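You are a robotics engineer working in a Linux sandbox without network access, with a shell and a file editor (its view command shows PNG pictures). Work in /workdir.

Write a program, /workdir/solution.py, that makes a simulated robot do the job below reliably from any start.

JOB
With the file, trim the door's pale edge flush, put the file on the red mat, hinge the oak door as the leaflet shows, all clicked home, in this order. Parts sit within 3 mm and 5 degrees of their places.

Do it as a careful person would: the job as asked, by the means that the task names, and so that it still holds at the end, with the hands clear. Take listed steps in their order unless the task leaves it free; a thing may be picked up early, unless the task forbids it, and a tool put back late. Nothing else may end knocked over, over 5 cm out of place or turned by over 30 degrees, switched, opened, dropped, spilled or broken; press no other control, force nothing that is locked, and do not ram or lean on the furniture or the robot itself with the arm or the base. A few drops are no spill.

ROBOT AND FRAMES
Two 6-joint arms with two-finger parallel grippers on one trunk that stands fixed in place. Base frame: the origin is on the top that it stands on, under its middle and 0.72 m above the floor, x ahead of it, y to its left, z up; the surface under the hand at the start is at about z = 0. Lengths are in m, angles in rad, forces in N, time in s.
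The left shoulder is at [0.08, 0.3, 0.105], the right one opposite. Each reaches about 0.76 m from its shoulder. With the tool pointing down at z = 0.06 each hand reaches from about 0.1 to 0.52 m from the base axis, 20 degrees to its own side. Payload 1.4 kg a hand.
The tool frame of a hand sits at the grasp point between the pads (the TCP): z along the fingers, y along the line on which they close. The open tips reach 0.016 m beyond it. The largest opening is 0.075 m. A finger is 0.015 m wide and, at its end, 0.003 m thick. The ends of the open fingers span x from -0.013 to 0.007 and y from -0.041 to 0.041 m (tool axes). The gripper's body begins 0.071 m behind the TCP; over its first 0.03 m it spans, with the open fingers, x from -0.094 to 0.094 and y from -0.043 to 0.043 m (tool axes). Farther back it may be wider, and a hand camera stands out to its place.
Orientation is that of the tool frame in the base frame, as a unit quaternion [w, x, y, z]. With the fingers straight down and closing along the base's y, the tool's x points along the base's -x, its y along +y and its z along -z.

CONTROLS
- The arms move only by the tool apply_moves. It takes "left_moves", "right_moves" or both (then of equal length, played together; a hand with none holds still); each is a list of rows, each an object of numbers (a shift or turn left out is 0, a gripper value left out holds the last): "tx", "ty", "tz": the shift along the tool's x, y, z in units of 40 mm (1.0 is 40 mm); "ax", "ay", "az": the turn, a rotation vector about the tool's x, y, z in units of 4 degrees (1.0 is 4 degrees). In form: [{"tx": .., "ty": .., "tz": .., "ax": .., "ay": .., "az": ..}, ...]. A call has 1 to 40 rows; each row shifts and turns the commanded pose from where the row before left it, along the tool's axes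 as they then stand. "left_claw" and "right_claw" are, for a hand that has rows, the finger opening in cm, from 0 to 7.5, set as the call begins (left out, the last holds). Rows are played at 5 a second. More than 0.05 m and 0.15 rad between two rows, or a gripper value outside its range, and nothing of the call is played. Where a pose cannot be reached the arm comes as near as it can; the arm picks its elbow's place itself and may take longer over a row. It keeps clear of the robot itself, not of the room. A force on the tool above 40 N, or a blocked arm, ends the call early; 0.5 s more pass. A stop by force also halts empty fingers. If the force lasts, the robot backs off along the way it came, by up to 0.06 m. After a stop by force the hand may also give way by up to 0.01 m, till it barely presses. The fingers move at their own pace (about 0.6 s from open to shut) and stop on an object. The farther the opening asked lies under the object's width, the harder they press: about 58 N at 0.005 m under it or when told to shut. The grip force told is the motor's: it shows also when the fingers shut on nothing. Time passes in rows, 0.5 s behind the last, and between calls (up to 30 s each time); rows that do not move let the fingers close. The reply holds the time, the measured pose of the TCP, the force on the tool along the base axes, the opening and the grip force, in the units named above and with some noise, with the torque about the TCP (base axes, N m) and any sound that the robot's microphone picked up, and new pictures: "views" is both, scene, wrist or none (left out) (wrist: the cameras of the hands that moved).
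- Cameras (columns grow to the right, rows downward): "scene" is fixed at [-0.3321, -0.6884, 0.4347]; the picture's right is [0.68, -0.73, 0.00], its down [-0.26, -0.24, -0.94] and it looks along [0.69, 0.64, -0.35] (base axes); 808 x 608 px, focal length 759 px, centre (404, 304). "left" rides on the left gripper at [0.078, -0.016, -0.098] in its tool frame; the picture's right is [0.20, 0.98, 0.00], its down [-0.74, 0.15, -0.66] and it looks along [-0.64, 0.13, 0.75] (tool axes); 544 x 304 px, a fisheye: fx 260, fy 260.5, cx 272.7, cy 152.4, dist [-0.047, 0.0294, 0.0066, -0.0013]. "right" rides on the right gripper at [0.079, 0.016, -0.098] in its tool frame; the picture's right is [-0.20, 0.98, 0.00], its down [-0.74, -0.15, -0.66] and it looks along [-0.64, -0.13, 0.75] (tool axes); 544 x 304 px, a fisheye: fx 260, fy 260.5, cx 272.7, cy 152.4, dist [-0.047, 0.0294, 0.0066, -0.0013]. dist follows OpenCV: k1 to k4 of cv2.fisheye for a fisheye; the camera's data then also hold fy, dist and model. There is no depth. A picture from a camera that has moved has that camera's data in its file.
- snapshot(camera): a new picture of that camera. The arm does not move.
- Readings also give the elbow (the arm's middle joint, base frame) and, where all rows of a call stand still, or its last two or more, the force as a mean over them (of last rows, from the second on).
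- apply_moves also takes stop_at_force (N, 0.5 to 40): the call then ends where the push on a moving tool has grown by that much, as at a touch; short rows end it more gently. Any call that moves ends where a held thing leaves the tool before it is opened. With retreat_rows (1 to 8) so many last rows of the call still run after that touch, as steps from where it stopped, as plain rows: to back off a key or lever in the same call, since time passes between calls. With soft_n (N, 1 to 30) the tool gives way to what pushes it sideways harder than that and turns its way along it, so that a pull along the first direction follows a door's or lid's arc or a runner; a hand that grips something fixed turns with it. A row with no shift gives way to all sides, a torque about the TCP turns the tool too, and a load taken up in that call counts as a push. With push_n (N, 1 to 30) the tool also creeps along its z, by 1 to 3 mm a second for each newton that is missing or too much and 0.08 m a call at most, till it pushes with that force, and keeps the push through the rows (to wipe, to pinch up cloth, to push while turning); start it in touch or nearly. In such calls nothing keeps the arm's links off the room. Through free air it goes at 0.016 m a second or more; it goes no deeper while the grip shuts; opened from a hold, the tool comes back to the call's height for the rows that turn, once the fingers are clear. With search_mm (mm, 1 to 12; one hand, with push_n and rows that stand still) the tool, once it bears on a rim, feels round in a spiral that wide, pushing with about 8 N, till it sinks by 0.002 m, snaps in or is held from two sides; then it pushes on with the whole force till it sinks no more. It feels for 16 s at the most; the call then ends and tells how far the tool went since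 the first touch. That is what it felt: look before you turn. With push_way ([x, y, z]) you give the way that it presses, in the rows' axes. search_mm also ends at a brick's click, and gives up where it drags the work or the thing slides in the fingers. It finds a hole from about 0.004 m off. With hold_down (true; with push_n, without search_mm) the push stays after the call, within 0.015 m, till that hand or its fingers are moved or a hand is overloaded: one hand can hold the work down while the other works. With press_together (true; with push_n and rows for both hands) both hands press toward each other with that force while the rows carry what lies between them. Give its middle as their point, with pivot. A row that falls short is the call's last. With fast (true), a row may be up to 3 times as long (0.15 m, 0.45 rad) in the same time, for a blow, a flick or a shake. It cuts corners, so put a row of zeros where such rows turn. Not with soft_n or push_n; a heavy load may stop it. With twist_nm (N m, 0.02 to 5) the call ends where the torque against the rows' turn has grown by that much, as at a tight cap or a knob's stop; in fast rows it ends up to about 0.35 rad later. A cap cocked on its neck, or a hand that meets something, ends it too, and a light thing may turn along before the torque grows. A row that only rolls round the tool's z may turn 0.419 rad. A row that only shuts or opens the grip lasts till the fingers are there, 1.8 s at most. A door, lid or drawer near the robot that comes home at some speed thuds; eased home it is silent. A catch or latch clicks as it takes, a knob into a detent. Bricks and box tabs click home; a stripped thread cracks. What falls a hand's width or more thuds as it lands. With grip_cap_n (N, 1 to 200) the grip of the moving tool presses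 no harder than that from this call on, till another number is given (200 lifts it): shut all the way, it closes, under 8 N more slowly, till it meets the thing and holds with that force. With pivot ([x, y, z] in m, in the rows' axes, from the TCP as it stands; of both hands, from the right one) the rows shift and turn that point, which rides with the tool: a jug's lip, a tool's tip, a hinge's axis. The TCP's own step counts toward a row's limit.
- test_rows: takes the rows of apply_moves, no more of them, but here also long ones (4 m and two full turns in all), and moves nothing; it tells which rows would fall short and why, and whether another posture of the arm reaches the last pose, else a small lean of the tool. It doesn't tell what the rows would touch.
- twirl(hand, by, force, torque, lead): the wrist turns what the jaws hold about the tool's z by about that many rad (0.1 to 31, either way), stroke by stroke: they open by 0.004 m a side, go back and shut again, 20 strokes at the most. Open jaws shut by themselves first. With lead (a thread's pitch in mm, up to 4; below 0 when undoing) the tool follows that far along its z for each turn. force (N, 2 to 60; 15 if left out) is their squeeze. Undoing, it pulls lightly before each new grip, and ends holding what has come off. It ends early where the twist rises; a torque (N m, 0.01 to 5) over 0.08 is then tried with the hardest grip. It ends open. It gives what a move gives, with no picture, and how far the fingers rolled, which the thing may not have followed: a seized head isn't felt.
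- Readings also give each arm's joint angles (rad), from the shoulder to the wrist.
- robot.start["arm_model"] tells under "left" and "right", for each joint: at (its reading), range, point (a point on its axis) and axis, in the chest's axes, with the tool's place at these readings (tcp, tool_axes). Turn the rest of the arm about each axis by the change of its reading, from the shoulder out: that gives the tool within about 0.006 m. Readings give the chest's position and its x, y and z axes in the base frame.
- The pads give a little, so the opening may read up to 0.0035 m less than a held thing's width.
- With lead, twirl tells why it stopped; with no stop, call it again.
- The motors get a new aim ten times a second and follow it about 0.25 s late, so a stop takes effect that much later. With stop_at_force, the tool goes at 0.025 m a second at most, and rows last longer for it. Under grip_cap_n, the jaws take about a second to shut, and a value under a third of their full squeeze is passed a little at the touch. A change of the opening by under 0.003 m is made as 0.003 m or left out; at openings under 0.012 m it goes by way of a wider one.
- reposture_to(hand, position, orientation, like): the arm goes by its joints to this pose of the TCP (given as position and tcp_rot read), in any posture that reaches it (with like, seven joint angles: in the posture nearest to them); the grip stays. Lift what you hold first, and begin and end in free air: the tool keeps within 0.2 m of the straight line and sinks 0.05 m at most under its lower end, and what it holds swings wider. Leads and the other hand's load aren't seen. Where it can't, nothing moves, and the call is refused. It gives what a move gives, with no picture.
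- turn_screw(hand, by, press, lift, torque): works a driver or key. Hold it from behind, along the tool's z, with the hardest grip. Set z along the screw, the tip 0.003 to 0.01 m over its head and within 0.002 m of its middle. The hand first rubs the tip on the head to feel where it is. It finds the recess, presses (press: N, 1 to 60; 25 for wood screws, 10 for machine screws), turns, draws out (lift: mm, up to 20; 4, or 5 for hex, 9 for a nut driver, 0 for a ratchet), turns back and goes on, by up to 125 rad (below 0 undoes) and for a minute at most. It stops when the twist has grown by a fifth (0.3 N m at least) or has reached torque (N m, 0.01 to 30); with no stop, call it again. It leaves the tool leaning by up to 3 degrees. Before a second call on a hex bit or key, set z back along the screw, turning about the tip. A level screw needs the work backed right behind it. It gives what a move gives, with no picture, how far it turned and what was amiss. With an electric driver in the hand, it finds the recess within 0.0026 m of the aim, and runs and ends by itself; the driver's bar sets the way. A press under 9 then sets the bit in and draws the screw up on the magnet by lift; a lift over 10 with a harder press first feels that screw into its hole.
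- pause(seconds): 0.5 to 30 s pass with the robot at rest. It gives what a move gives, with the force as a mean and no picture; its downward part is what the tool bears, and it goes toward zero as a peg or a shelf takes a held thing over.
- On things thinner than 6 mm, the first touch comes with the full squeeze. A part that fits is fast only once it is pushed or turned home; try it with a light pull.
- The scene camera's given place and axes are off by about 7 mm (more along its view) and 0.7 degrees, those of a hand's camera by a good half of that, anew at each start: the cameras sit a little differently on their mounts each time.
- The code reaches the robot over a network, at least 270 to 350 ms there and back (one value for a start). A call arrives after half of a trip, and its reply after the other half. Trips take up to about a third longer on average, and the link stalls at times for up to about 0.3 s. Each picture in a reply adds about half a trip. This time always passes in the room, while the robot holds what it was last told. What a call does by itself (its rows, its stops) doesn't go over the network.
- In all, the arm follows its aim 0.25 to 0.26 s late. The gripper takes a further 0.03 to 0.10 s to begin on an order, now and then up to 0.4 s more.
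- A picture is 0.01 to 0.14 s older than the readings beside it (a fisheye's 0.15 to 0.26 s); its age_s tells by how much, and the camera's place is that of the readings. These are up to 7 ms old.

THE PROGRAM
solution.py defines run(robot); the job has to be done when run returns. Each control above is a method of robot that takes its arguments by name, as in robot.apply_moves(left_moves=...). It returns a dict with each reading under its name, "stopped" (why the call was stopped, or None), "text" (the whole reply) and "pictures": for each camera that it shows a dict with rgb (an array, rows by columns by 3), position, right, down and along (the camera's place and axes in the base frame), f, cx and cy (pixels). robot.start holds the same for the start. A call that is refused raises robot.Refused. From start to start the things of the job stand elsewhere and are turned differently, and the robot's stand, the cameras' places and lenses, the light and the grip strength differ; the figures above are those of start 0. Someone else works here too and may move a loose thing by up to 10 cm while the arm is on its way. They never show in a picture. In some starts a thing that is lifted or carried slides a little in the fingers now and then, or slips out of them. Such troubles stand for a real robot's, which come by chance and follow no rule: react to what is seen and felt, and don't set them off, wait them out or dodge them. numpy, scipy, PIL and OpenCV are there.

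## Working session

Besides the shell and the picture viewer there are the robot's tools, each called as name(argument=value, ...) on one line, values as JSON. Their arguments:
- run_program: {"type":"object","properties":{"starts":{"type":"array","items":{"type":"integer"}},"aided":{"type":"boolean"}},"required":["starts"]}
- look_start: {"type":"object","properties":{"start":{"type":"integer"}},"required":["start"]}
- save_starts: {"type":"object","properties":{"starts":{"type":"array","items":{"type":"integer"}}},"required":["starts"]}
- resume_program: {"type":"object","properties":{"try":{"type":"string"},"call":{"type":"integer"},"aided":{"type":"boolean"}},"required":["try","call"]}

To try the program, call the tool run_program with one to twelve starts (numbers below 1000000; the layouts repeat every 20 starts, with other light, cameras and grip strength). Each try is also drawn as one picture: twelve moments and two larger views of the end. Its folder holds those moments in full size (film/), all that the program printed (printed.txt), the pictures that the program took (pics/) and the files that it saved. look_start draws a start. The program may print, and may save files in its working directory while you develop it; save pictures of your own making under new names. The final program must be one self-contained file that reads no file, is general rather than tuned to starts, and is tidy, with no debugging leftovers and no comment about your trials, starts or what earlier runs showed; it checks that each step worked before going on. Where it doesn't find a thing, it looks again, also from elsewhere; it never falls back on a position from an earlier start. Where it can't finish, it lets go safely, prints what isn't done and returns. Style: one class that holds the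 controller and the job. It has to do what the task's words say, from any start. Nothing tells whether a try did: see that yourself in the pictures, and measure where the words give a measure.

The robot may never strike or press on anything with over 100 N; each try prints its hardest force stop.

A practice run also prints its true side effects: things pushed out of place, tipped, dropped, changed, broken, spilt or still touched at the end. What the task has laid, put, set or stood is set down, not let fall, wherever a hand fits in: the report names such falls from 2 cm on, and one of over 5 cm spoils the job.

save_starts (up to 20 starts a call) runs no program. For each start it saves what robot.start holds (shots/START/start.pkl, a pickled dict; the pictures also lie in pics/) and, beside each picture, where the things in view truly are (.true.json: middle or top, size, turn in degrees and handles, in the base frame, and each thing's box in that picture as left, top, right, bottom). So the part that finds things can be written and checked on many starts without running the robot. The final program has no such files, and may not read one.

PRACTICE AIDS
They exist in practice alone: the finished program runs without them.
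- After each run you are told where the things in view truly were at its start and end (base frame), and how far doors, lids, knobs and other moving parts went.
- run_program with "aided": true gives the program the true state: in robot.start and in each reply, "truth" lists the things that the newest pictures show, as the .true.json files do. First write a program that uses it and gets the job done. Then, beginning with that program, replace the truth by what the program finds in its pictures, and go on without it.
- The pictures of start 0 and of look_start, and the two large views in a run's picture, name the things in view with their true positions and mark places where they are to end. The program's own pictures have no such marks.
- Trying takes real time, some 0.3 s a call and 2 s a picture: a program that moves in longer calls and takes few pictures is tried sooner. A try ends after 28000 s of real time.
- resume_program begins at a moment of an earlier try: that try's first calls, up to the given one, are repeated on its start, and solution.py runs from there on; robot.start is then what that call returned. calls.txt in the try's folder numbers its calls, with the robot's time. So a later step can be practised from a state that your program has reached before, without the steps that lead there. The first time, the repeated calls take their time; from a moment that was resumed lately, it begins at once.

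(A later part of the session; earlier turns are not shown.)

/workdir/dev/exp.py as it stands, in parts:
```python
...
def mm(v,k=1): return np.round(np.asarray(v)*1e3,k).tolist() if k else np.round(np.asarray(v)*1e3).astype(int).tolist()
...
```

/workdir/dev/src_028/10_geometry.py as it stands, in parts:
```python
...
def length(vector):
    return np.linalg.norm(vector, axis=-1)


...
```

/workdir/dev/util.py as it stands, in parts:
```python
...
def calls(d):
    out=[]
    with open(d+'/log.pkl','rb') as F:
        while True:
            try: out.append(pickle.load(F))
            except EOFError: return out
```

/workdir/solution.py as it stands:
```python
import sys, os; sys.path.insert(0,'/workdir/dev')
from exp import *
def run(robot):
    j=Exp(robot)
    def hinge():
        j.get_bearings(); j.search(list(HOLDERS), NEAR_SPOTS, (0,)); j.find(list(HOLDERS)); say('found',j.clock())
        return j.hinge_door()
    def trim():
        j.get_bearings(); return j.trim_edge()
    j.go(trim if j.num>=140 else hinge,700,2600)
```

View /workdir/runs/029_start134/film.png

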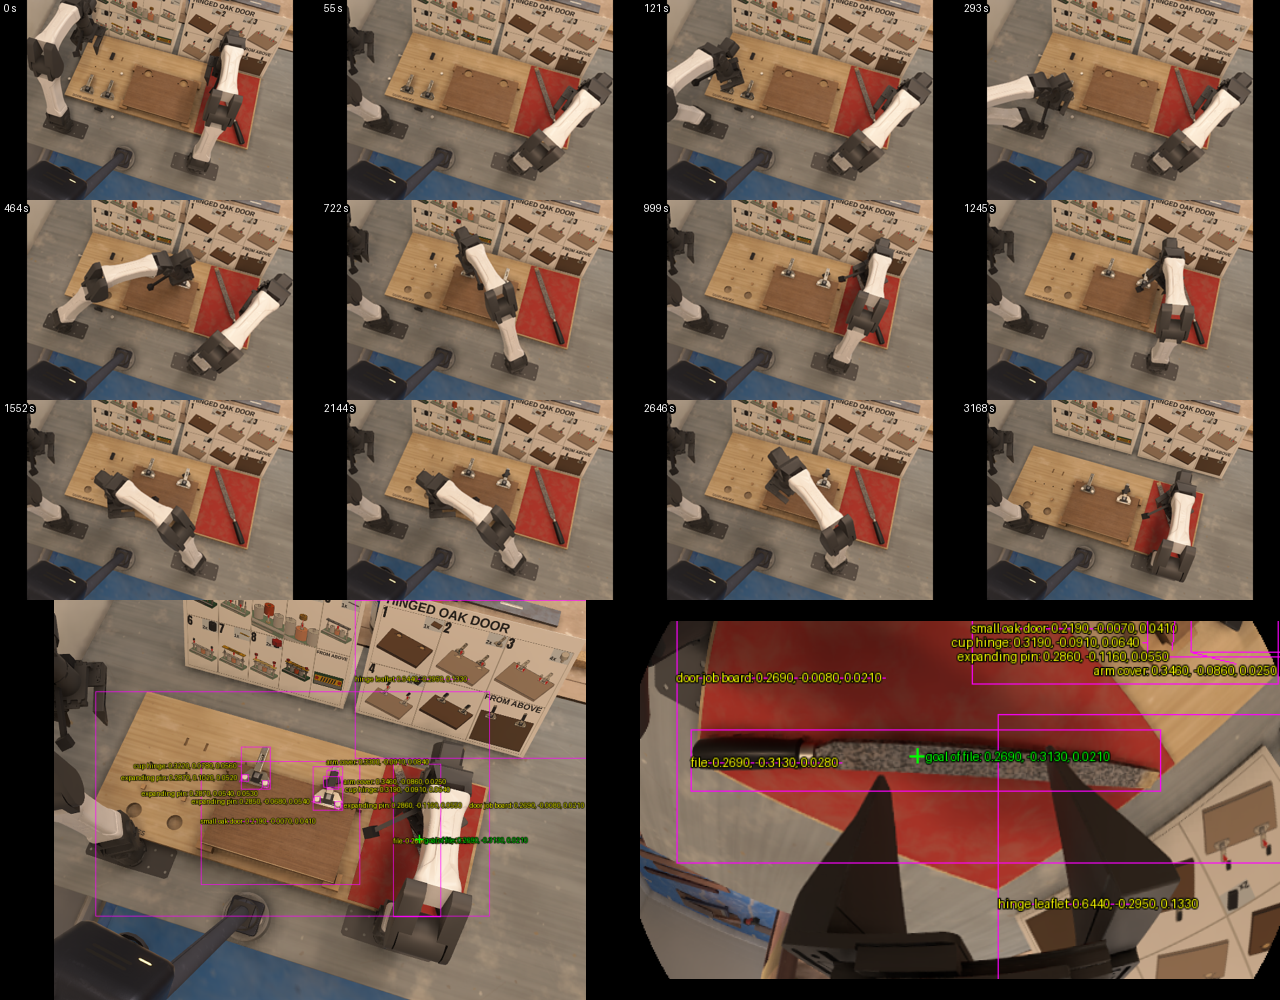

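```bash
cd /workdir/dev; cat > t60.py <<'E'
import sys
from exp import *
d='/workdir/runs/'+sys.argv[1]; name=sys.argv[2]; last=None
for n,f,k,o in calls(d):
    for t in o.get('truth',[]) or []:
        if name in t['name'] and 'goal' not in t['name']:
            c=np.array(t['centre'])
            if last is None or length(c-last)>.0015: print(n,o['time'],mm(c),t['yaw'],t['tilt']); last=c
E
python t60.py 029_start134 board; tail -n 12 ../runs/029_start134/trace.txt | cut -c1-170; sed -n 1,115p src/10_geometry.py | grep -n -A12 "def levelled\|def heading"; grep -n -A14 "def levelled" src/*.py
```

```text
1 3.4 [369.0, -70.0, 21.0] -90.0 0
625 3092.2 [270.0, -8.0, 21.0] -90.0 0
633    look v374 agree 0.31 twist [1.8, -0.2, 1.6]
634    look v375 agree 0.34 twist [-0.5, -0.3, -0.9]
634 v375 examine cover [-30, -5, 58] t8 h-174 share 0.07 err [8.9, 16.4, -25.4] t11 y92.0
635    look v376 agree 0.14 twist [0.6, -0.7, -0.2]
636    look v377 agree 0.17 twist [1.2, 0.5, 1.5]
637    look v378 agree 0.25 twist [-1.6, -0.0, -1.8]
638    look v379 agree 0.12 twist [-1.3, 0.4, -1.1]
639    look v380 agree 0.19 twist [0.4, 1.2, 1.0]
639 v380 examine cover [-118, -233, 27] t41 h-149 share 0.09 err [-79.5, -212.0, -56.5] t11 y92.0
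640    look v381 agree 0.12 twist [0.3, -0.2, 0.2]
CAPPED
end call 640 real 2603 wait 2188 cpu 373
69:def heading(frame):
70-    """The way of a frame's x axis, seen from above (degrees)."""
71-    return np.degrees(np.arctan2(frame[..., 1, 0], frame[..., 0, 0]))
72-
73-
74-def tool_pose(position, yaw=0.0, pitch=0.0):
75-    """Fingers down, the camera looking along yaw, then leant forward by pitch (degrees)."""
76-    return pose(position, turn_about(EZ, yaw) @ turn_about(-EY, pitch) @ np.diag([-1.0, 1.0, -1.0]))
77-
78-
79-def backed_off(tool, distance):
80-    """The tool raised as steeply as the planes of its fingers allow."""
81-    closing = tool[..., :3, 1]
src/30_shapes.py:301:def levelled(shape, frame):
src/30_shapes.py-302-    """A fitted pose without the small lean that a fit leaves; a round part's y axis is laid level."""
src/30_shapes.py-303-    if len(shape.twins) > 2:
src/30_shapes.py-304-        side = unit(np.cross(frame[:3, 2], EZ))
src/30_shapes.py-305-        frame = pose(frame[:3, 3], np.c_[np.cross(side, frame[:3, 2]), side, frame[:3, 2]])
src/30_shapes.py-306-    ups = shape.ups @ frame[:3, :3].T
src/30_shapes.py-307-    lean = np.cross(ups[ups[:, 2].argmax()], EZ)
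src/30_shapes.py-308-    if length(lean) > 0.003 / (shape.radius + 0.004):
src/30_shapes.py-309-        return frame
src/30_shapes.py-310-    return nudged(frame @ pose(shape.middle), np.r_[0, 0, 0, lean]) @ pose(-shape.middle)
src/30_shapes.py-311-
src/30_shapes.py-312-
src/30_shapes.py-313-def in_sight(view, spots):
src/30_shapes.py-314-    """Whether neither the gripper nor the board hides these spots from the view."""
src/30_shapes.py-315-    eye, spots = view.frame[:3, 3], np.asarray(spots)
```

```bash
cd /workdir/dev; cat src/50_sight.py
```

```text
    # ------------------------------------------------------------------ seeing where the hands are

    def find_board(self, views, weights):
        """Lays the mat's outline over the red that the views show; tells whether it fits."""
        step, best = 0.004, (0, None)
        xs, ys = np.arange(0.0, 0.64, step), np.arange(-0.7, 0.25, step)
        size = np.round(np.array(MAT_HALF) * 2 / step).astype(int)
        outline = np.pad(np.ones(size, np.float32), 8, constant_values=-3)
        for yaw in np.radians(np.arange(-20, 21, 2)):
            grid = plane_grid(xs, ys, MAT_TOP) @ turn(EZ * yaw).T
            red = sum(weight * sample(redness(view.rgb), project(view, grid)) for view, weight in zip(views, weights))
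            scores = cv2.GaussianBlur(cv2.matchTemplate(red, outline, cv2.TM_CCORR), (0, 0), 2)
            if scores.max() > best[0]:
                row, column = np.unravel_index(scores.argmax(), scores.shape) + (np.array(outline.shape) - 1) / 2
                middle = np.array([xs[0] + row * step, ys[0] + column * step - MAT_Y, 0])
                best = (scores.max(), pose(turn(EZ * yaw) @ middle, turn(EZ * yaw)))
        if best[0] < 0.15 * size.prod():
            return False
        self.board = best[1]
        return True

    def gripper_mask(self, view, tool, opening):
        """Where the picture shows the gripper itself or lies outside the lens."""
        rows, columns = np.indices(view.rgb.shape[:2])
        mask = (np.hypot(columns - view.centre[0], rows - view.centre[1]) > 268).astype(np.uint8)
        mask[:2] = mask[-2:] = 1
        hulls = [[(x, y, -0.072) for x in (-0.09, 0.008) for y in np.linspace(-0.05, 0.05, 7)]]
        for sign in (1, -1):
            sections = [[(x, sign * (opening / 2 + y), z) for x in (back, front) for y in (0, thick)]
                        for z, back, front, thick in FINGER]
            hulls += [first + second for first, second in zip(sections, sections[1:])]
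        for hull in hulls:
            fill_hull(mask, view, apply(tool, hull))
        return mask

    def calibrate_mount(self, hand, picture):
        """Places the camera on the hand by where it sees the open fingertips."""
        arm = self.arms[hand]
        view = make_view(picture, arm.mount)
        tips = TIP + np.outer((1, -1), EY) * (self.opening(hand) / 2 + 0.0015)
        found = [find_tip(view, pixel) for pixel in project(view, tips)]
        if any(pixel is None for pixel in found):
            return
        frame = arm.mount
        for _ in range(4):
            miss = (project(view, tips, frame) - found).ravel()
            slopes = np.stack([(project(view, tips, shifted(frame, 1e-6 * axis)) - found).ravel() - miss
                               for axis in np.eye(3)], 1) / 1e-6
            frame = shifted(frame, -np.linalg.lstsq(slopes, miss, rcond=None)[0])
        if np.abs(miss).max() < 1.5 and length(frame[:3, 3] - arm.mount[:3, 3]) < 0.02:
            arm.tips.append(frame[:3, 3])
            arm.mount = pose(np.median(arm.tips, 0), frame[:3, :3])

    def picture(self, hand):
        """The picture that came with the last move, or else a new one."""
        pictures, self.reading = self.reading.get("pictures") or {}, dict(self.reading, pictures=None)
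        return pictures[hand] if hand in pictures else self.robot.snapshot(camera=hand)["pictures"][hand]

    def look(self, hand):
        """A picture from the hand, with the camera placed by the board's edges; an unstrained arm learns from it."""
        arm, picture = self.arms[hand], self.picture(hand)
        joints = self.read_joints(hand) - arm.strain
        if len(arm.tips) < 5 and self.opening(hand) > 0.07:
            self.calibrate_mount(hand, picture)
        tool, points, axes = self.true_chain(hand, joints)
        view = make_view(picture, tool @ self.mount(hand))
        view.hand, view.smooth = hand, cv2.GaussianBlur(view.rgb.astype(np.float32), (0, 0), 0.7)
        view.gripper = self.gripper_mask(view, tool, self.opening(hand))
        view.blocked = cv2.dilate(self.hidden(view, tool), np.ones((9, 9), np.uint8))

        eye = view.frame[:3, 3]
        by_joint = np.vstack([np.cross(axes, eye - points).T, axes.T])
        by_mount = np.vstack([np.cross(tool[:3, :3].T, eye - apply(tool, TIP)).T, tool[:3, :3]])
        by_lean = np.vstack([np.cross((EX, EY), eye - points[0]).T, np.eye(3, 2)])
        slopes = np.hstack([np.eye(6, 3), by_joint, (by_joint * self.loads(arm, joints))[:, 1:5], by_mount, by_lean])
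        doubt = slopes @ arm.doubt @ slopes.T + by_joint @ by_joint.T * 0.002 ** 2 + np.diag([4e-4] * 3 + [1e-3] * 3) ** 2
        doubt += (by_joint * arm.strain) @ (by_joint * arm.strain).T / 4
        fits = [fit_board(view, doubt, np.zeros(6), (7, 4, 3, 2.5))]
        if fits[0][2] < 0.9:
            twists = self.random.normal(size=(7, 6)) @ np.linalg.cholesky(doubt).T * np.linspace(0, 1.5, 7)[:, None]
            fits += [fit_board(view, doubt, twist, (3, 2.5, 2.5)) for twist in twists]
        if max(fit[2] for fit in fits) < 0.7 or not arm.sighted:
            fits += [fit_board(view, doubt, twist, (7, 4, 3, 2.5)) for twist in rough_twists(view, 3 * doubt, self.random)]
        twist, left, view.agree = max(fits, key=lambda fit: fit[2])
        view.twist, view.doubt = twist, doubt
        if view.agree > (0.35 if arm.sighted else 0.6):
            gain = arm.doubt @ slopes.T @ np.linalg.inv(doubt) * (not np.any(arm.strain))
            arm.errors = arm.errors + gain @ twist
            arm.doubt = arm.doubt - gain @ (doubt - left) @ gain.T + np.diag(0.05 * gain @ twist) ** 2
            arm.sighted, view.frame, view.doubt = True, nudged(view.frame, twist), left
        view.tool = view.frame @ inverse(self.mount(hand))
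        arm.local = inverse(self.true_chain(hand, joints)[0]) @ view.tool
        return view

    def hidden(self, view, tool):
        """Where the gripper or a known part may hide the board's edges."""
        mask, held = view.gripper.copy(), self.arms[view.hand].held
        for part in self.parts:
            frame = tool @ part.in_hand if part is held else part.pose
            if (frame[:3, 3] - view.frame[:3, 3]) @ view.frame[:3, 2] > 0.03:
                for solid in part.shape.solids:
                    fill_hull(mask, view, apply(frame, solid.corners))
        return mask

    def get_bearings(self):
        """Finds the board, and lets each arm learn its errors from a few looks at it."""
        views, weights = [make_view(self.robot.start["pictures"][camera]) for camera in ("scene", "right")], [1, 0.2]
        for x, y in ((0.3, -0.3), (0.3, -0.15), (0.28, -0.42)):
            self.move("right", tool_pose((x, y, 0.22), 0, 15), rest=2, picture=True)
            views, weights = views + [make_view(self.picture("right"))], weights + [0.3]
            if self.find_board(views, weights):
                break
        else:
            return False
        for hand, side in (("right", -1), ("left", 1)):
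            arm = self.arms[hand]
            stations = ((-0.05, 0.13, 0.2, -15, 15), (-0.1, 0.13, 0.13, -70, 10), (-0.03, 0.12, 0.12, 20, 20),
                        (-0.08, 0.25, 0.13, 0, 0), (-0.05, 0.05, 0.17, -30, 10), (-0.02, 0.2, 0.17, -45, 10))
            for count, (x, y, z, yaw, pitch) in enumerate(stations):
                joints = self.solve(hand, tool_pose((x, side * y, z), side * yaw, pitch))
                if self.slack(hand, joints) > 0 and (count < 4 or not arm.sighted):
                    self.swing(hand, joints, rest=2, picture=True)
                    self.look(hand)
            if not arm.sighted:
                return False
            if hand == "right":
                self.board = self.board @ pose(-arm.errors[:3] * (1, 1, 0))
                arm.errors[:2] = 0
                self.park(hand)
        return True
```

```bash
cd /workdir/dev; python - <<'E'
from exp import *
C=calls('/workdir/runs/029_start134')
for n,f,k,o in C:
    if 612<=n<=628:
        b=[t['centre'] for t in o.get('truth',[]) or [] if 'board' in t['name']]
        cv=[t['centre'] for t in o.get('truth',[]) or [] if 'cover' in t['name'] and 'goal' not in t['name']]
        print(n,o['time'],[ (a,len(v)) if 'moves' in a else (a,v) for a,v in k.items()],o['right_position'],o['right_force'],o['right_grip_width'],o['stopped'],b,cv)
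E
awk '$1>=610 && $1<=630' ../runs/029_start134/trace.txt | cut -c1-170
```

```text
612 3041.8 [('right_moves', 27), ('views', 'none')] [0.2719, -0.4198, 0.1794] [0.4, 1.1, -0.6] 0.0751 None [[0.369, -0.07, 0.021]] [[0.453, -0.154, 0.025], [0.437, -0.156, 0.072]]
613 3047.8 [('left_moves', 25), ('views', 'wrist'), ('left_claw', 7.5)] [0.2721, -0.42, 0.1796] [-0.4, 1.8, -1.2] 0.0751 None [[0.369, -0.07, 0.021]] [[0.453, -0.154, 0.025], [0.437, -0.156, 0.072]]
614 3054.1 [('left_moves', 25), ('views', 'wrist'), ('left_claw', 7.5)] [0.2722, -0.4201, 0.1797] [-0.6, 0.4, -0.6] 0.0751 None [[0.369, -0.07, 0.021]] [[0.453, -0.154, 0.025], [0.437, -0.156, 0.072]]
615 3060.7 [('left_moves', 24), ('views', 'none')] [0.2723, -0.4203, 0.1799] [-1.0, -0.3, -0.6] 0.0751 None [[0.369, -0.07, 0.021]] [[0.453, -0.154, 0.025], [0.437, -0.156, 0.072]]
616 3065.5 [('right_moves', 19), ('views', 'wrist'), ('right_claw', 7.5)] [0.4395, -0.144, 0.0854] [1.7, 0.5, 0.7] 0.0751 None [[0.369, -0.07, 0.021]] [[0.453, -0.154, 0.025], [0.437, -0.156, 0.072]]
617 3072.3 [('right_moves', 27), ('views', 'wrist'), ('right_claw', 7.5)] [0.4303, -0.1783, 0.0976] [0.6, -0.5, -0.2] 0.0751 None [[0.369, -0.07, 0.021]] [[0.453, -0.154, 0.025], [0.437, -0.156, 0.072]]
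618 3079.3 [('right_moves', 11), ('views', 'wrist'), ('right_claw', 4.6)] [0.4513, -0.1515, 0.0716] [1.2, 0.5, 0.1] 0.0459 None [[0.369, -0.07, 0.021]] [[0.453, -0.154, 0.025], [0.437, -0.156, 0.072]]
619 3081.6 [('right_moves', 5), ('views', 'none')] [0.4534, -0.1493, 0.0409] [1.5, 1.2, 0.4] 0.0459 None [[0.369, -0.07, 0.021]] [[0.453, -0.154, 0.025], [0.437, -0.156, 0.072]]
620 3082.6 [('right_moves', 1), ('views', 'none')] [0.4519, -0.1507, 0.0409] [-1.0, -0.6, -1.1] 0.0459 None [[0.369, -0.07, 0.021]] [[0.453, -0.154, 0.025], [0.437, -0.156, 0.072]]
621 3083.7 [('right_moves', 1), ('views', 'none')] [0.4553, -0.1506, 0.044] [-1.2, -0.7, -0.7] 0.0459 None [[0.369, -0.07, 0.021]] [[0.453, -0.154, 0.025], [0.437, -0.156, 0.072]]
622 3084.7 [('right_moves', 1), ('views', 'none')] [0.4525, -0.1516, 0.0411] [1.6, 0.4, -0.1] 0.0459 None [[0.369, -0.07, 0.021]] [[0.453, -0.154, 0.025], [0.437, -0.156, 0.072]]
623 3086.8 [('right_moves', 5), ('views', 'none'), ('right_claw', 0.0)] [0.4525, -0.1519, 0.0403] [1.3, 0.4, 2.2] 0.0371 None [[0.369, -0.07, 0.021]] [[0.453, -0.155, 0.025], [0.437, -0.156, 0.072]]
624 3088.6 [('right_moves', 5), ('views', 'none')] [0.4516, -0.1516, 0.0625] [-1.3, -0.4, -1.0] 0.0371 None [[0.369, -0.07, 0.021]] [[0.453, -0.155, 0.047], [0.437, -0.156, 0.072]]
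625 3092.2 [('right_moves', 13), ('views', 'wrist')] [0.3345, -0.0763, 0.0836] [12.0, -4.4, 0.1] 0.0371 None [[0.27, -0.008, 0.021]] [[0.347, -0.086, 0.067], [0.329, -0.09, 0.087]]
626 3094.1 [('right_moves', 3), ('views', 'wrist')] [0.3326, -0.0753, 0.0845] [14.7, -6.5, -1.7] 0.0371 None [[0.27, -0.008, 0.021]] [[0.346, -0.085, 0.068], [0.328, -0.09, 0.088]]
627 3096.0 [('right_moves', 3), ('views', 'wrist')] [0.3325, -0.0752, 0.0843] [14.5, -7.3, -1.0] 0.0371 None [[0.27, -0.008, 0.021]] [[0.346, -0.085, 0.068], [0.328, -0.09, 0.088]]
628 3097.9 [('right_moves', 3), ('views', 'none')] [0.3329, -0.0748, 0.0818] [17.6, -5.3, 5.2] 0.0371 None [[0.27, -0.008, 0.021]] [[0.347, -0.085, 0.066], [0.329, -0.09, 0.086]]
614 v367 examine cover [-109, 159, 43] t0 h0 share 0.15 err [-176.7, 244.7, -28.0] t1 y90.0
617 v369 examine cover [84, -84, 24] t0 h-47 share 0.31 err [-0.0, -0.0, -0.1] t0 y44.0
617 PLAN cover [84, -84, 24] t0 h-47 c 3.6 right g37/0.4 y43 p-0 s-0 -> [-90, 0, 56] t0 h120 y30 p0 s0 stage
618 v370 hover cover [84, -84, 24] t0 h133 share 0.15 err [0.2, -0.2, -0.1] t0 y44.0 moved [0.2, -0.1, 0.0, 0.0, -0.0, 0.0]
623  shut miss [-0.5, -1.1, -0.8, -0.3, 0.1, 0.0] w 0.0371
625    look v371 agree 0.20 twist [-0.2, -0.9, -3.0]
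626    look v372 agree 0.18 twist [-0.5, -1.3, -2.6]
627    look v373 agree 0.18 twist [-0.3, -0.9, -2.8]
```

```bash
cd /workdir/runs; grep -v "   look v" 029_start136/trace.txt | cut -c1-150 | grep -v "push 18\|shut miss\|in hand\|shake" | awk '{k=$2$3$4$5; if(k!=p)print; p=k}' | head -60
```

```text
20 v16 examine hinge [-119, 234, 18] t0 h1 share 0.32 err [0.7, -0.8, 0.1] t0 y-90.0
22 v18 examine hinge [-120, 334, 19] t3 h1 share 0.27 err [-0.5, -0.3, 0.9] t0 y-90.0
24 v20 examine pin [-40, 432, 18] t0 h28 share 0.32 err [1.2, -0.6, -0.1] t4 y-35.0
26 v22 examine pin [0, 300, 17] t0 h125 share 0.28 err [0.4, -0.3, -0.8] t0 y-90.0
26 v22 examine pin False share 0.00 no truth
29 v24 examine pin [-171, -170, 23] t90 h-79 share 0.00 err [-171.1, -378.7, 6.4] t0 y-90.0
32 v26 examine cover [7, 448, 9] t90 h-179 share 0.36 err [0.7, -1.4, 0.1] t90 y-91.0
34 v28 examine cover [-191, 303, 9] t90 h-87 share 0.38 err [0.1, -0.2, 0.4] t90 y-158.0
44 v36 examine pin [0, 209, 17] t0 h-168 share 0.25 err [0.1, -0.5, -1.0] t0 y-90.0
47 v38 examine pin [-162, -131, 47] t57 h11 share 0.02 err [-161.3, -340.5, 29.1] t0 y-90.0
49 v40 examine pin [-161, -157, 54] t0 h-12 share 0.02 err [-161.4, -367.2, 35.6] t0 y-90.0
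60 v48 examine pin [-182, 377, 11] t0 h126 share 0.32 err [-0.0, 0.5, -0.9] t0 y-59.0
found real 382 wait 273 cpu 63
checkpoint hinge call 60 real 382 wait 273 cpu 63
60 PLAN hinge [-119, 234, 18] t0 h1 c 3.5 left g15/0.0 y1 p4 s0 -> [28, 85, 50] t0 h-30 y-30 p4 s0 stage
61 v49 hover hinge [-119, 235, 18] t0 h0 share 0.22 err [0.7, -0.2, 0.1] t0 y-90.0 moved [0.0, 0.7, 0.0, 0.0, -0.0, -0.4]
75 v54 examine hinge [27, 85, 50] t0 h-30 share 0.34 err [-0.2, -0.1, -0.5] t0 y-120.0
75 PLAN hinge [27, 85, 50] t0 h-30 c 0.9 left g15/0.0 y-30 p20 s0 -> [28, -85, 50] t0 h0 y-0 p20 s0 final
76 v55 hover hinge [28, 85, 50] t0 h-31 share 0.27 err [0.5, -0.4, -0.5] t0 y-120.0 moved [0.9, 0.0, 0.0, -0.0, -0.0, -0.7]
88 PLAN hinge [-120, 334, 19] t3 h1 c 0.8 left g15/0.0 y1 p-1 s3 -> [28, 85, 50] t0 h0 y-0 p0 s0 final
89 v59 hover hinge [-119, 335, 19] t3 h1 share 0.26 err [0.4, -0.1, 0.9] t0 y-90.0 moved [0.8, 0.2, 0.0, -0.0, 0.0, 0.0]
100 PLAN pin [0, 300, 17] t0 h125 c 1.0 left g13/0.4 y5 p16 s0 -> [18, -109, 53] t0 h-60 y-60 p16 s0 final
101 v63 hover pin [0, 300, 17] t0 h5 share 0.31 err [0.4, -0.2, -0.8] t0 y-90.0 moved [0.0, 0.0, 0.0, 0.0, 0.0, 0.0]
108    yaw -0.085 3.0 0.14
112 !!  heard: snap
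115 PLAN pin [-40, 432, 18] t0 h28 c 0.9 left g13/0.0 y28 p12 s-0 -> [18, -61, 53] t0 h-60 y-60 p12 s0 final
116 v69 hover pin [-40, 432, 18] t0 h28 share -0.16 err [0.0, -54.3, 9.9] t91 y0.0 moved [-0.2, -0.7, 0.0, 0.0, 0.0, 0.0]
118 v71 examine pin [-29, 441, 12] t0 h26 share -0.03 err [11.4, -44.6, 3.8] t91 y0.0
123 v76 examine pin [-40, 485, 6] t90 h-92 share 0.41 err [0.5, -0.1, -0.7] t91 y0.0
123 PLAN pin [0, 209, 17] t0 h-168 c 0.9 left g13/0.4 y-18 p12 s-0 -> [18, -61, 53] t0 h-45 y-45 p12 s0 final
124 v77 hover pin [1, 210, 17] t0 h-18 share 0.37 err [0.6, -0.3, -1.0] t0 y-90.0 moved [0.5, 0.2, 0.0, 0.0, 0.0, 0.0]
133 !!  heard: snap
136 PLAN pin [-182, 377, 11] t0 h126 c 6.3 left g13/0.4 y171 p-40 s-0 -> [18, 61, 53] t0 h-135 y-135 p-40 s0 final
137 !!  left hand out of reach, approached as far as the arm can: row 39 (row 39: the arm would meet the robot's body; short by 0.023 m and 0.017 rad)
137 PLAN pin [-182, 377, 11] t0 h171 c inf left g13/0.0 y171 p-0 s-0 -> [-45, 385, 27] t180 h-165 y15 p-0 s-0 stage
139 v82 examine pin [-182, 377, 11] t0 h169 share 0.30 err [-0.1, -0.2, -0.9] t0 y-59.0
139 PLAN pin [-182, 377, 11] t0 h169 c 10.0 left g13/0.4 y169 p-40 s-0 -> [18, 61, 53] t0 h-135 y-135 p-40 s0 final
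140 !!  left hand out of reach, approached as far as the arm can: row 16 (row 16: the arm would meet the robot's body; short by 0.026 m and 0.0 rad)
140 PLAN pin [-182, 377, 11] t0 h169 c 14.0 left g13/0.4 y169 p-40 s-0 -> [18, 61, 53] t0 h-135 y-135 p-40 s0 final
141 !!  left hand out of reach, approached as far as the arm can: row 4 (row 4: the arm would meet the robot's body; short by 0.027 m and 0.0 rad)
141 PLAN pin [-182, 377, 11] t0 h169 c 18.0 left g13/0.4 y169 p-40 s-0 -> [18, 61, 53] t0 h-135 y-135 p-40 s0 final
142 !!  left hand out of reach, approached as far as the arm can: row 4 (row 4: the arm would meet the robot's body; short by 0.027 m and 0.0 rad)
142 PLAN pin [-182, 377, 11] t0 h169 c 22.0 left g13/0.4 y169 p-40 s-0 -> [18, 61, 53] t0 h-135 y-135 p-40 s0 final
143 !!  left hand out of reach, approached as far as the arm can: row 4 (row 4: the arm would meet the robot's body; short by 0.026 m and 0.0 rad)
143 PLAN pin [-182, 377, 11] t0 h169 c 26.0 left g13/0.4 y169 p-40 s-0 -> [18, 61, 53] t0 h-135 y-135 p-40 s0 final
144 !!  left hand out of reach, approached as far as the arm can: row 4 (row 4: the arm would meet the robot's body; short by 0.026 m and 0.0 rad)
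144 PLAN pin [-182, 377, 11] t0 h169 c 30.0 left g13/0.4 y169 p-40 s-0 -> [18, 61, 53] t0 h-135 y-135 p-40 s0 final
145 !!  left hand out of reach, approached as far as the arm can: row 4 (row 4: the arm would meet the robot's body; short by 0.026 m and 0.0 rad)
145 PLAN pin [-182, 377, 11] t0 h169 c 34.0 left g13/0.4 y169 p-36 s-0 -> [18, 109, 53] t0 h75 y75 p-36 s0 final
146 !!  left hand out of reach, approached as far as the arm can: row 4 (row 4: the arm would meet the robot's body; short by 0.018 m and 0.0 rad)
146 PLAN pin [-182, 377, 11] t0 h169 c 38.0 left g13/0.4 y169 p-36 s-0 -> [18, 109, 53] t0 h75 y75 p-36 s0 final
147 !!  left hand out of reach, approached as far as the arm can: row 3 (row 3: the arm would meet the robot's body; short by 0.017 m and 0.0 rad)
147 PLAN pin [-182, 377, 11] t0 h169 c 42.0 left g13/0.4 y169 p-36 s-0 -> [18, 109, 53] t0 h75 y75 p-36 s0 final
148 !!  left hand out of reach, approached as far as the arm can: row 3 (row 3: the arm would meet the robot's body; short by 0.018 m and 0.0 rad)
148 PLAN pin [-182, 377, 11] t0 h169 c 46.0 left g13/0.4 y169 p-36 s-0 -> [18, 109, 53] t0 h75 y75 p-36 s0 final
149 !!  left hand out of reach, approached as far as the arm can: row 4 (row 4: the arm would meet the robot's body; short by 0.017 m and 0.0 rad)
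149 PLAN pin [-182, 377, 11] t0 h169 c 50.0 left g13/0.4 y169 p-36 s-0 -> [18, 109, 53] t0 h75 y75 p-36 s0 final
150 !!  left hand out of reach, approached as far as the arm can: row 4 (row 4: the arm would meet the robot's body; short by 0.017 m and 0.0 rad)
150 PLAN pin [-182, 377, 11] t0 h169 c 54.0 left g13/0.4 y169 p-36 s-0 -> [18, 109, 53] t0 h75 y75 p-36 s0 final
151 !!  left hand out of reach, approached as far as the arm can: row 4 (row 4: the arm would meet the robot's body; short by 0.018 m and 0.0 rad)
```

```bash
cd /workdir/runs; grep -v "   look v" 029_start139/trace.txt | cut -c1-150 | grep -v "push 18\|shut miss\|in hand" | awk '/PLAN/{f=1} f' | grep -v "hinge\|examine cover.*share [0-]\.\?0" | head -90
```

```text
48 v34   shake drift [0.9, 1.5, -4.9] seen [-1.1, -0.1, -8.1, 0.1, 0.9, -0.1] agree 0.96 err [0.7, 0.8, -4.0] t8 y-90.0
49 v35   shake drift [-0.2, -1.3, 2.5] seen [-1.4, -0.0, 2.7, -0.1, 0.9, 0.1] agree 0.96 err [0.5, 1.1, -4.2] t8 y-90.0
61 v38   shake drift [0.1, -0.4, -8.8] seen [0.5, -0.0, -10.3, 0.6, 0.7, -0.0] agree 0.90 err [1.3, -0.1, -0.1] t1 y-90.0
62 v39   shake drift [0.5, -0.1, 0.0] seen [0.2, -0.1, 0.9, -0.1, 0.8, 0.0] agree 0.92 err [1.0, -0.1, 0.1] t1 y-90.0
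65 PLAN pin [0, 210, 17] t0 h-157 c 1.5 right g13/0.4 y53 p24 s0 -> [18, -109, 53] t0 h15 y15 p24 s0 final
67 v40 hover pin [0, 210, 17] t0 h53 share 0.43 err [0.4, 0.1, -0.9] t0 y-90.0 moved [0.2, 0.3, 0.0, 0.0, 0.0, 0.0]
74    yaw -0.085 -0.5 0.119
76 v42   shake drift [2.9, 0.5, -1.9] seen [0.3, 0.2, -4.3, -0.1, 0.1, -0.1] agree 0.91 err [1.1, 0.3, -0.7] t1 y-127.0
77 v43   shake drift [0.2, 0.8, -1.5] seen [-0.1, 0.4, -1.5, -0.0, 0.1, 0.2] agree 0.91 err [0.9, 0.4, -0.3] t1 y-127.0
78 !!  heard: snap
81 PLAN pin [-77, 439, 11] t0 h22 c 2.8 left g13/0.4 y97 p-36 s-0 -> [18, -61, 53] t0 h60 y60 p-36 s0 final
83 v44 hover pin [-77, 438, 11] t0 h97 share 0.54 err [0.8, -1.3, -1.3] t0 y-46.0 moved [-0.2, -1.3, 0.0, 0.0, 0.0, 0.0]
92 v46   shake drift [-0.1, -2.5, -2.1] seen [0.2, -0.9, -6.6, 0.3, 0.1, 0.0] agree 0.86 err [1.2, -0.8, -1.0] t0 y-83.0
93 v47   shake drift [-0.7, -1.6, -0.2] seen [0.2, -0.8, -0.3, -0.2, 0.1, 0.0] agree 0.84 err [1.2, -0.8, -1.3] t1 y-82.0
95    push 22 [-4.3, -4.8, 6.9] F [-1.1, -0.1, 22.5]
96 !! stopped in row 5 (left hand): the arm was blocked (hand on something outside); the commanded pose is now the measured one
97 v48   shake drift [0.9, 1.3, -22.8] seen [-0.1, -0.9, -23.2, 3.3, -0.6, -0.2] agree 0.83 err [0.9, -0.8, -1.1] t3 y-83.0
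99    push 22 [-5.2, -5.5, 7.7] F [-0.9, -3.5, 25.5]
100 !! stopped in row 5 (left hand): the arm was blocked (hand on something outside); the commanded pose is now the measured one
109 !!  heard: snap
111 PLAN pin [-46, 491, 6] t90 h-80 c 5.6 left g13/0.0 y100 p6 s0 -> [-90, 90, 57] t90 h-90 y-45 p6 s0 stage
113 v50 hover pin [-46, 490, 6] t90 h-80 share 0.35 err [0.4, -0.7, 0.0] t91 y-169.0 moved [-0.8, -0.3, 0.0, 0.0, 0.0, 0.0]
126 v53 examine pin [-88, 95, 57] t90 h136 share 0.56 err [1.4, -0.6, 0.5] t91 y47.0
126 PLAN pin [-88, 95, 57] t90 h136 c 3.1 left g13/0.4 y-44 p50 s0 -> [18, 61, 53] t0 h-150 y-150 p-40 s0 final
127 v54 hover pin [-89, 95, 57] t90 h136 share 0.08 err [0.8, -0.9, 0.5] t91 y47.0 moved [-0.6, -0.3, 0.0, 0.0, 0.0, 0.0]
134    yaw 0.085 0.5 0.278
136 v56   shake drift [0.4, 2.7, -0.1] seen [-2.6, 2.0, -3.0, 0.7, 0.6, -0.0] agree 0.74 err [0.6, -0.0, -0.4] t2 y-70.0
137 v57   shake drift [-0.3, -0.7, -0.8] seen [1.0, 0.9, -2.0, 0.3, 0.8, 0.0] agree 0.81 err [1.0, -0.1, -1.4] t1 y-70.0
139    push 22 [5.2, 0.4, 5.2] F [1.4, 0.2, 22.6]
140    push 26 [6.1, 1.1, 7.0] F [1.2, 0.3, 26.5]
141 v58   shake drift [0.6, 1.1, -12.1] seen [1.0, 0.8, -12.5, -0.3, 1.9, 0.6] agree 0.78 err [1.9, -0.2, -1.5] t3 y-70.0
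143    push 22 [6.2, 1.5, 9.2] F [1.7, 1.0, 23.5]
144    push 26 [7.2, 2.3, 10.1] F [1.3, 0.9, 27.6]
153 !!  heard: snap
155 PLAN pin [-186, 346, 12] t0 h7 c inf left g13/0.0 y7 p-0 s-0 -> [-45, 385, 27] t180 h-180 y0 p-0 s-0 stage
158 v61 examine pin [-186, 346, 13] t0 h0 share 0.35 err [0.1, -0.8, 0.5] t0 y21.0
158 PLAN pin [-186, 346, 13] t0 h0 c 4.1 left g13/0.0 y0 p-24 s0 -> [18, 109, 53] t0 h60 y60 p-24 s0 final
159 v62 hover pin [-186, 346, 13] t0 h0 share 0.52 err [-0.0, -0.7, 0.5] t0 y21.0 moved [-0.2, 0.1, 0.0, 0.0, 0.0, 0.0]
168 v64   shake drift [1.1, -1.1, -0.6] seen [0.2, -1.0, -1.6, 0.7, -0.8, -0.6] agree 0.85 err [0.2, -1.0, 2.0] t1 y81.0
169 v65   shake drift [-0.3, -2.9, -1.9] seen [0.8, -1.7, -2.0, 0.2, -0.2, -0.4] agree 0.86 err [0.1, -1.0, 1.6] t1 y81.0
170 v66   shake drift [0.5, -0.6, -0.7] seen [0.2, -1.0, -0.3, 0.1, -0.1, -0.3] agree 0.87 err [0.2, -1.0, 2.3] t1 y81.0
171 !!  heard: snap
174 PLAN cover [-197, 193, 6] t41 h-110 c 2.7 right g37/0.9 y-20 p13 s-0 -> [67, -85, 72] t0 h0 y-90 p-28 s0 final
176 v67 hover cover [-197, 193, 6] t41 h70 share 0.30 err [-0.2, 0.1, 0.2] t41 y159.0 moved [0.1, -0.2, 0.0, -0.0, 0.0, -0.4]
185 v69   shake drift [1.6, 0.1, -4.3] seen [0.6, -0.6, -8.0, -1.8, -0.2, 0.3] agree 0.80 err [0.3, 0.4, -3.3] t2 y90.0
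186 v70   shake drift [0.2, 1.4, -1.9] seen [0.2, -0.0, -2.2, -0.9, -0.0, -0.0] agree 0.82 err [0.9, 1.0, -3.6] t1 y89.0
188    push 22 [0.6, 5.6, 7.6] F [-0.3, 2.4, 24.2]
189    push 26 [1.1, 6.6, 6.9] F [2.3, 2.0, 27.5]
190 v71   shake drift [0.4, -1.6, -7.1] seen [0.2, -0.7, -7.3, -1.0, 0.3, 0.1] agree 0.79 err [0.9, 0.3, -3.6] t1 y90.0
192    push 22 [0.5, 6.5, 7.2] F [1.0, 2.3, 23.5]
193    push 26 [0.9, 7.8, 6.6] F [2.5, 1.5, 27.1]
201    push 22 [-2.7, -3.6, -4.5] F [1.0, -0.1, 20.4]
202    push 26 [-3.3, -3.9, -5.1] F [0.6, 0.4, 24.2]
206 v74 examine cover [72, -84, 76] t0 h-4 share 0.14 err [3.5, -3.2, -3.7] t90 y0.0
222 v89 examine cover [74, 284, 19] t0 h-1 share 0.47 err [-1.2, -0.6, 1.1] t0 y-90.0
235 v97 examine cover [-172, -141, 35] t107 h88 share 0.13 err [-240.5, -59.7, -44.7] t90 y0.0
237 v99 examine cover [-161, -42, 50] t48 h89 share 0.20 err [-229.1, 39.0, -29.2] t90 y0.0
237 PLAN cover [-161, -42, 50] t48 h89 c 2.7 right g37/0.9 y-1 p-12 s-0 -> [67, -85, 72] t0 h180 y90 p36 s0 final
238 v100 hover cover [-161, -42, 50] t48 h90 share 0.09 err [-229.6, 39.2, -29.2] t90 y0.0 moved [-0.5, 0.2, 0.0, 0.0, 0.0, 0.2]
248 v102 examine cover [-160, -50, 51] t51 h90 share 0.20 err [-228.9, 30.9, -28.9] t90 y0.0
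253 v107 examine cover [-158, 100, 50] t180 h-90 share 0.23 err [-227.2, 180.8, -30.3] t90 y0.0
253 PLAN cover [74, 285, 19] t0 h-180 c 3.1 left g16/0.0 y0 p8 s0 -> [-90, 90, 56] t0 h-90 y-90 p8 s0 stage
255 v108 hover cover [74, 285, 19] t0 h0 share 0.48 err [-0.9, -0.4, 0.4] t0 y-90.0 moved [-0.2, -0.5, 0.0, 0.0, 0.0, -0.2]
267 v111 examine cover [-91, 90, 56] t0 h-91 share 0.33 err [-0.0, -0.8, -0.1] t0 y180.0
267 PLAN cover [-91, 90, 56] t0 h-91 c 0.6 right g16/0.0 y89 p16 s0 -> [67, -85, 72] t0 h0 y-0 p16 s0 final
269 v112 hover cover [-91, 90, 56] t0 h90 share 0.46 err [0.3, -0.8, -0.1] t0 y180.0 moved [0.4, -0.0, 0.0, -0.0, 0.0, 1.0]
278 v116   shake drift [3.9, 0.8, 19.1] seen [2.3, 0.7, 16.8, 0.6, -2.1, 0.1] agree 0.88 err [1.0, -0.3, -0.5] t2 y90.0
280 v117   shake drift [5.4, 0.7, 16.8] seen [5.0, 1.6, 16.7, 0.4, -2.5, 0.1] agree 0.91 err [0.9, -0.9, -0.6] t2 y90.0
282 v118   shake drift [11.4, 2.3, 16.7] seen [11.8, 1.5, 16.8, 0.5, -3.9, -0.2] agree 0.89 err [0.8, -0.1, -0.5] t3 y90.0
288 v122   shake drift [3.2, 1.6, 18.6] seen [1.6, 1.1, 16.7, 0.7, -1.8, 0.1] agree 0.91 err [0.3, -0.4, -0.6] t1 y90.0
290 v123   shake drift [4.8, 2.2, 16.5] seen [4.7, 2.5, 16.7, 0.8, -2.4, 0.1] agree 0.91 err [0.6, 0.1, -0.6] t2 y90.0
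292 v124   shake drift [7.3, 3.8, 16.9] seen [7.4, 3.5, 16.8, 0.9, -2.7, 0.1] agree 0.91 err [0.5, 0.3, -0.5] t2 y90.0
298 v128   shake drift [4.2, 2.9, 19.0] seen [2.7, 1.8, 16.7, 1.1, -2.0, 0.1] agree 0.92 err [0.4, -0.1, 0.4] t1 y90.0
300 v129   shake drift [6.8, 2.0, 17.1] seen [6.2, 3.4, 16.7, 1.2, -3.0, 0.1] agree 0.90 err [0.1, -0.3, -0.6] t2 y90.0
302 v130   shake drift [9.6, 3.4, 16.3] seen [9.5, 3.6, 16.7, 1.2, -3.6, -0.0] agree 0.90 err [-0.5, -0.2, -0.6] t2 y90.0
312 v134 examine cover [-90, -90, 56] t0 h-180 share 0.40 err [-0.3, -1.4, 0.1] t0 y90.0
312 PLAN cover [-90, -90, 56] t0 h-180 c 0.6 right g16/0.0 y0 p12 s0 -> [67, -85, 72] t0 h0 y-0 p12 s0 final
313 v135 hover cover [-90, -90, 56] t0 h0 share 0.46 err [-0.4, -1.1, 0.1] t0 y90.0 moved [-0.2, 0.3, 0.0, -0.0, -0.0, -0.3]
319 v137   shake drift [1.6, -0.7, 12.6] seen [0.6, -1.3, 11.4, 0.4, -1.1, 0.1] agree 0.91 err [0.3, -0.3, 0.1] t1 y91.0
321 v138   shake drift [0.5, 0.4, 0.9] seen [-0.4, 2.3, 0.2, 0.5, 0.2, 0.2] agree 0.90 err [0.3, -0.3, -0.1] t0 y90.0
323 v139   shake drift [0.7, 0.5, -4.8] seen [2.5, -0.8, -5.6, -0.4, 0.2, -0.2] agree 0.88 err [1.5, 0.2, -0.9] t1 y90.0
324 v140   shake drift [1.4, -0.3, -0.3] seen [1.5, -0.6, -0.1, -0.0, -0.3, -0.2] agree 0.88 err [1.2, -0.6, -0.1] t0 y90.0
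325 !!  heard: snap
328 PLAN cover [-158, 100, 50] t180 h-90 c 11.1 right g37/0.4 y0 p40 s0 -> [-90, -90, 58] t90 h-0 y-90 p-50 s0 stage
329 v141 hover cover [-166, 106, 50] t180 h89 share 0.19 err [-233.4, 190.6, -23.3] t1 y90.0 moved [-8.3, 5.8, 0.0, -0.0, 0.0, -0.6]
337 v143 examine cover [-158, 100, 43] t0 h-90 share 0.21 err [-225.4, 184.9, -29.3] t1 y90.0
337 PLAN cover [-158, 100, 43] t0 h-90 c 2.7 left g37/0.9 y0 p24 s0 -> [67, 85, 72] t0 h0 y-90 p24 s0 final
339 v144 hover cover [-158, 100, 43] t0 h90 share 0.19 err [-225.0, 184.8, -29.3] t1 y90.0 moved [0.4, -0.1, 0.0, 0.0, 0.0, -0.5]
349 v146 examine cover [-158, 106, 43] t0 h90 share 0.15 err [-225.5, 191.4, -29.2] t1 y90.0
358 v155 examine cover [-186, 186, 17] t41 h91 share 0.13 err [-252.8, 271.0, -55.3] t1 y90.0
```

```bash
cd /workdir/dev; cat ../runs/026_start26/solution.py; head -c 1800 ../runs/026_start26/printed.txt; ls ../runs/026_start26; grep -n -A22 "^def make_gripper" src/30_shapes.py
```

```text
import sys,re; sys.path.insert(0,'/workdir/dev')
from exp import *
def probe(j,h,T0,way,n=37,step=.006):
    arm=j.arms[h]; here=j.chain(arm,arm.aim)[0]; t=twist_between(here,T0); A=here[:3,:3].T
    rows=[dict(zip(("tx","ty","tz","ax","ay","az"),np.r_[A@t[:3]/.04,np.degrees(A@t[3:])/4].tolist()))]
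    d=T0[:3,:3].T@way*step/.04; rows+=[dict(tx=d[0],ty=d[1],tz=d[2])]*n
    o=j.robot.r.test_rows(**{h+'_moves':rows}); m=re.search(r'\(row (\d+): ([^;]*); short by ([\d.]+) m and ([\d.]+)',o['text'])
    if not m: return None,o['text']
    k=int(m.group(1)); return (k,shifted(T0,way*(step*(k-1)-float(m.group(3)))),m.group(2)),o['text']
def run(robot):
    j=Exp(robot); R=np.random.default_rng(int(j.num)); out=[]
    for i in range(160):
        h='left' if i%2 else 'right'; arm=j.arms[h]; sg=1 if h=='left' else -1
        b=R.uniform(-75,20)*sg; rel=R.uniform(-100,100); p=R.uniform(-40,45); z=R.uniform(.005,.13)
        u=turn_about(EZ,float(b))@EX
        if i%4<2: T0=tool_pose(arm.points[0]*(1,1,0)+u*.31+z*EZ,b+rel,p); way=-u
        else:
            T0=tool_pose((.28,R.uniform(-.05,.15)*sg,z),-sg*40+rel,p); way=-EX
        r,text=probe(j,h,T0,way); out.append((h,i%4<2,b,rel,p,z,T0,way,r,text))
    pickle.dump((out,j.arms),open('probes.pkl','wb'))
    print(out[0][-1][:600])
right hand would fall short: row 1, 2, 3, 4, 5, 6, 7, 8, 9, 10, 11, 12, 13, 36, 37, 38 (row 1: joint 4 at its end (1 is at the shoulder); short by 0.116 m and 0.524 rad; no clear posture reaches the last pose from here)
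calls.txt
film
film.png
pics
printed.txt
probes.pkl
solution.py
125:def make_gripper():
126-    """Points on the outside of the shut gripper, the side (1, -1 or 0) to which each one opens, and the room it needs."""
127-    levels = np.array([16, 13, 10, 6, 1, -5, -13, -22, -32, -43, -57, -72]) / 1000
128-    z, share, outer, side = combinations(levels, (0, 0.5, 1), (0, 1), (1, -1))
129-    table = np.array(FINGER)[::-1].T
130-    back, front, thick = (np.interp(z, table[0], column) for column in table[1:])
131-    body = np.c_[tuple(combinations((-0.097, -0.06, -0.025, 0.014), (-0.047, 0, 0.047), (-0.068, -0.1)))]
132-    wrist = np.c_[tuple(combinations((-0.085, -0.005), (-0.04, 0.04), (-0.15, -0.22)))]
133-    ways = unit(np.c_[tuple(combinations(*[(-1, 0, 1)] * 3))])
134-    camera = 0.022 * ways + (0.078, 0, -0.098) + 0.016 * np.sign(ways) * EY
135-    points = np.vstack([np.c_[back + share * (front - back), side * outer * thick, z], body, wrist, camera])
136-    return Record(points=points, sides=np.r_[side, np.zeros(len(points) - len(side))],
137-                  margins=0.04 * np.clip(TIP[2] - 0.01 - points[:, 2] + 0.5 * np.abs(points[:, 0]), 0, None))
138-
139-
140-def map_cells(points):
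141-    return (points[..., 1::-1] - MAP_CORNER[::-1]) * 1000
142-
143-
144-def height_under(heights, points):
145-    cells = np.clip(np.rint(map_cells(points)).astype(np.int32), 0, (MAP_SIZE[1] - 1, MAP_SIZE[0] - 1))
146-    return heights[cells[..., 1], cells[..., 0]]
147-
```

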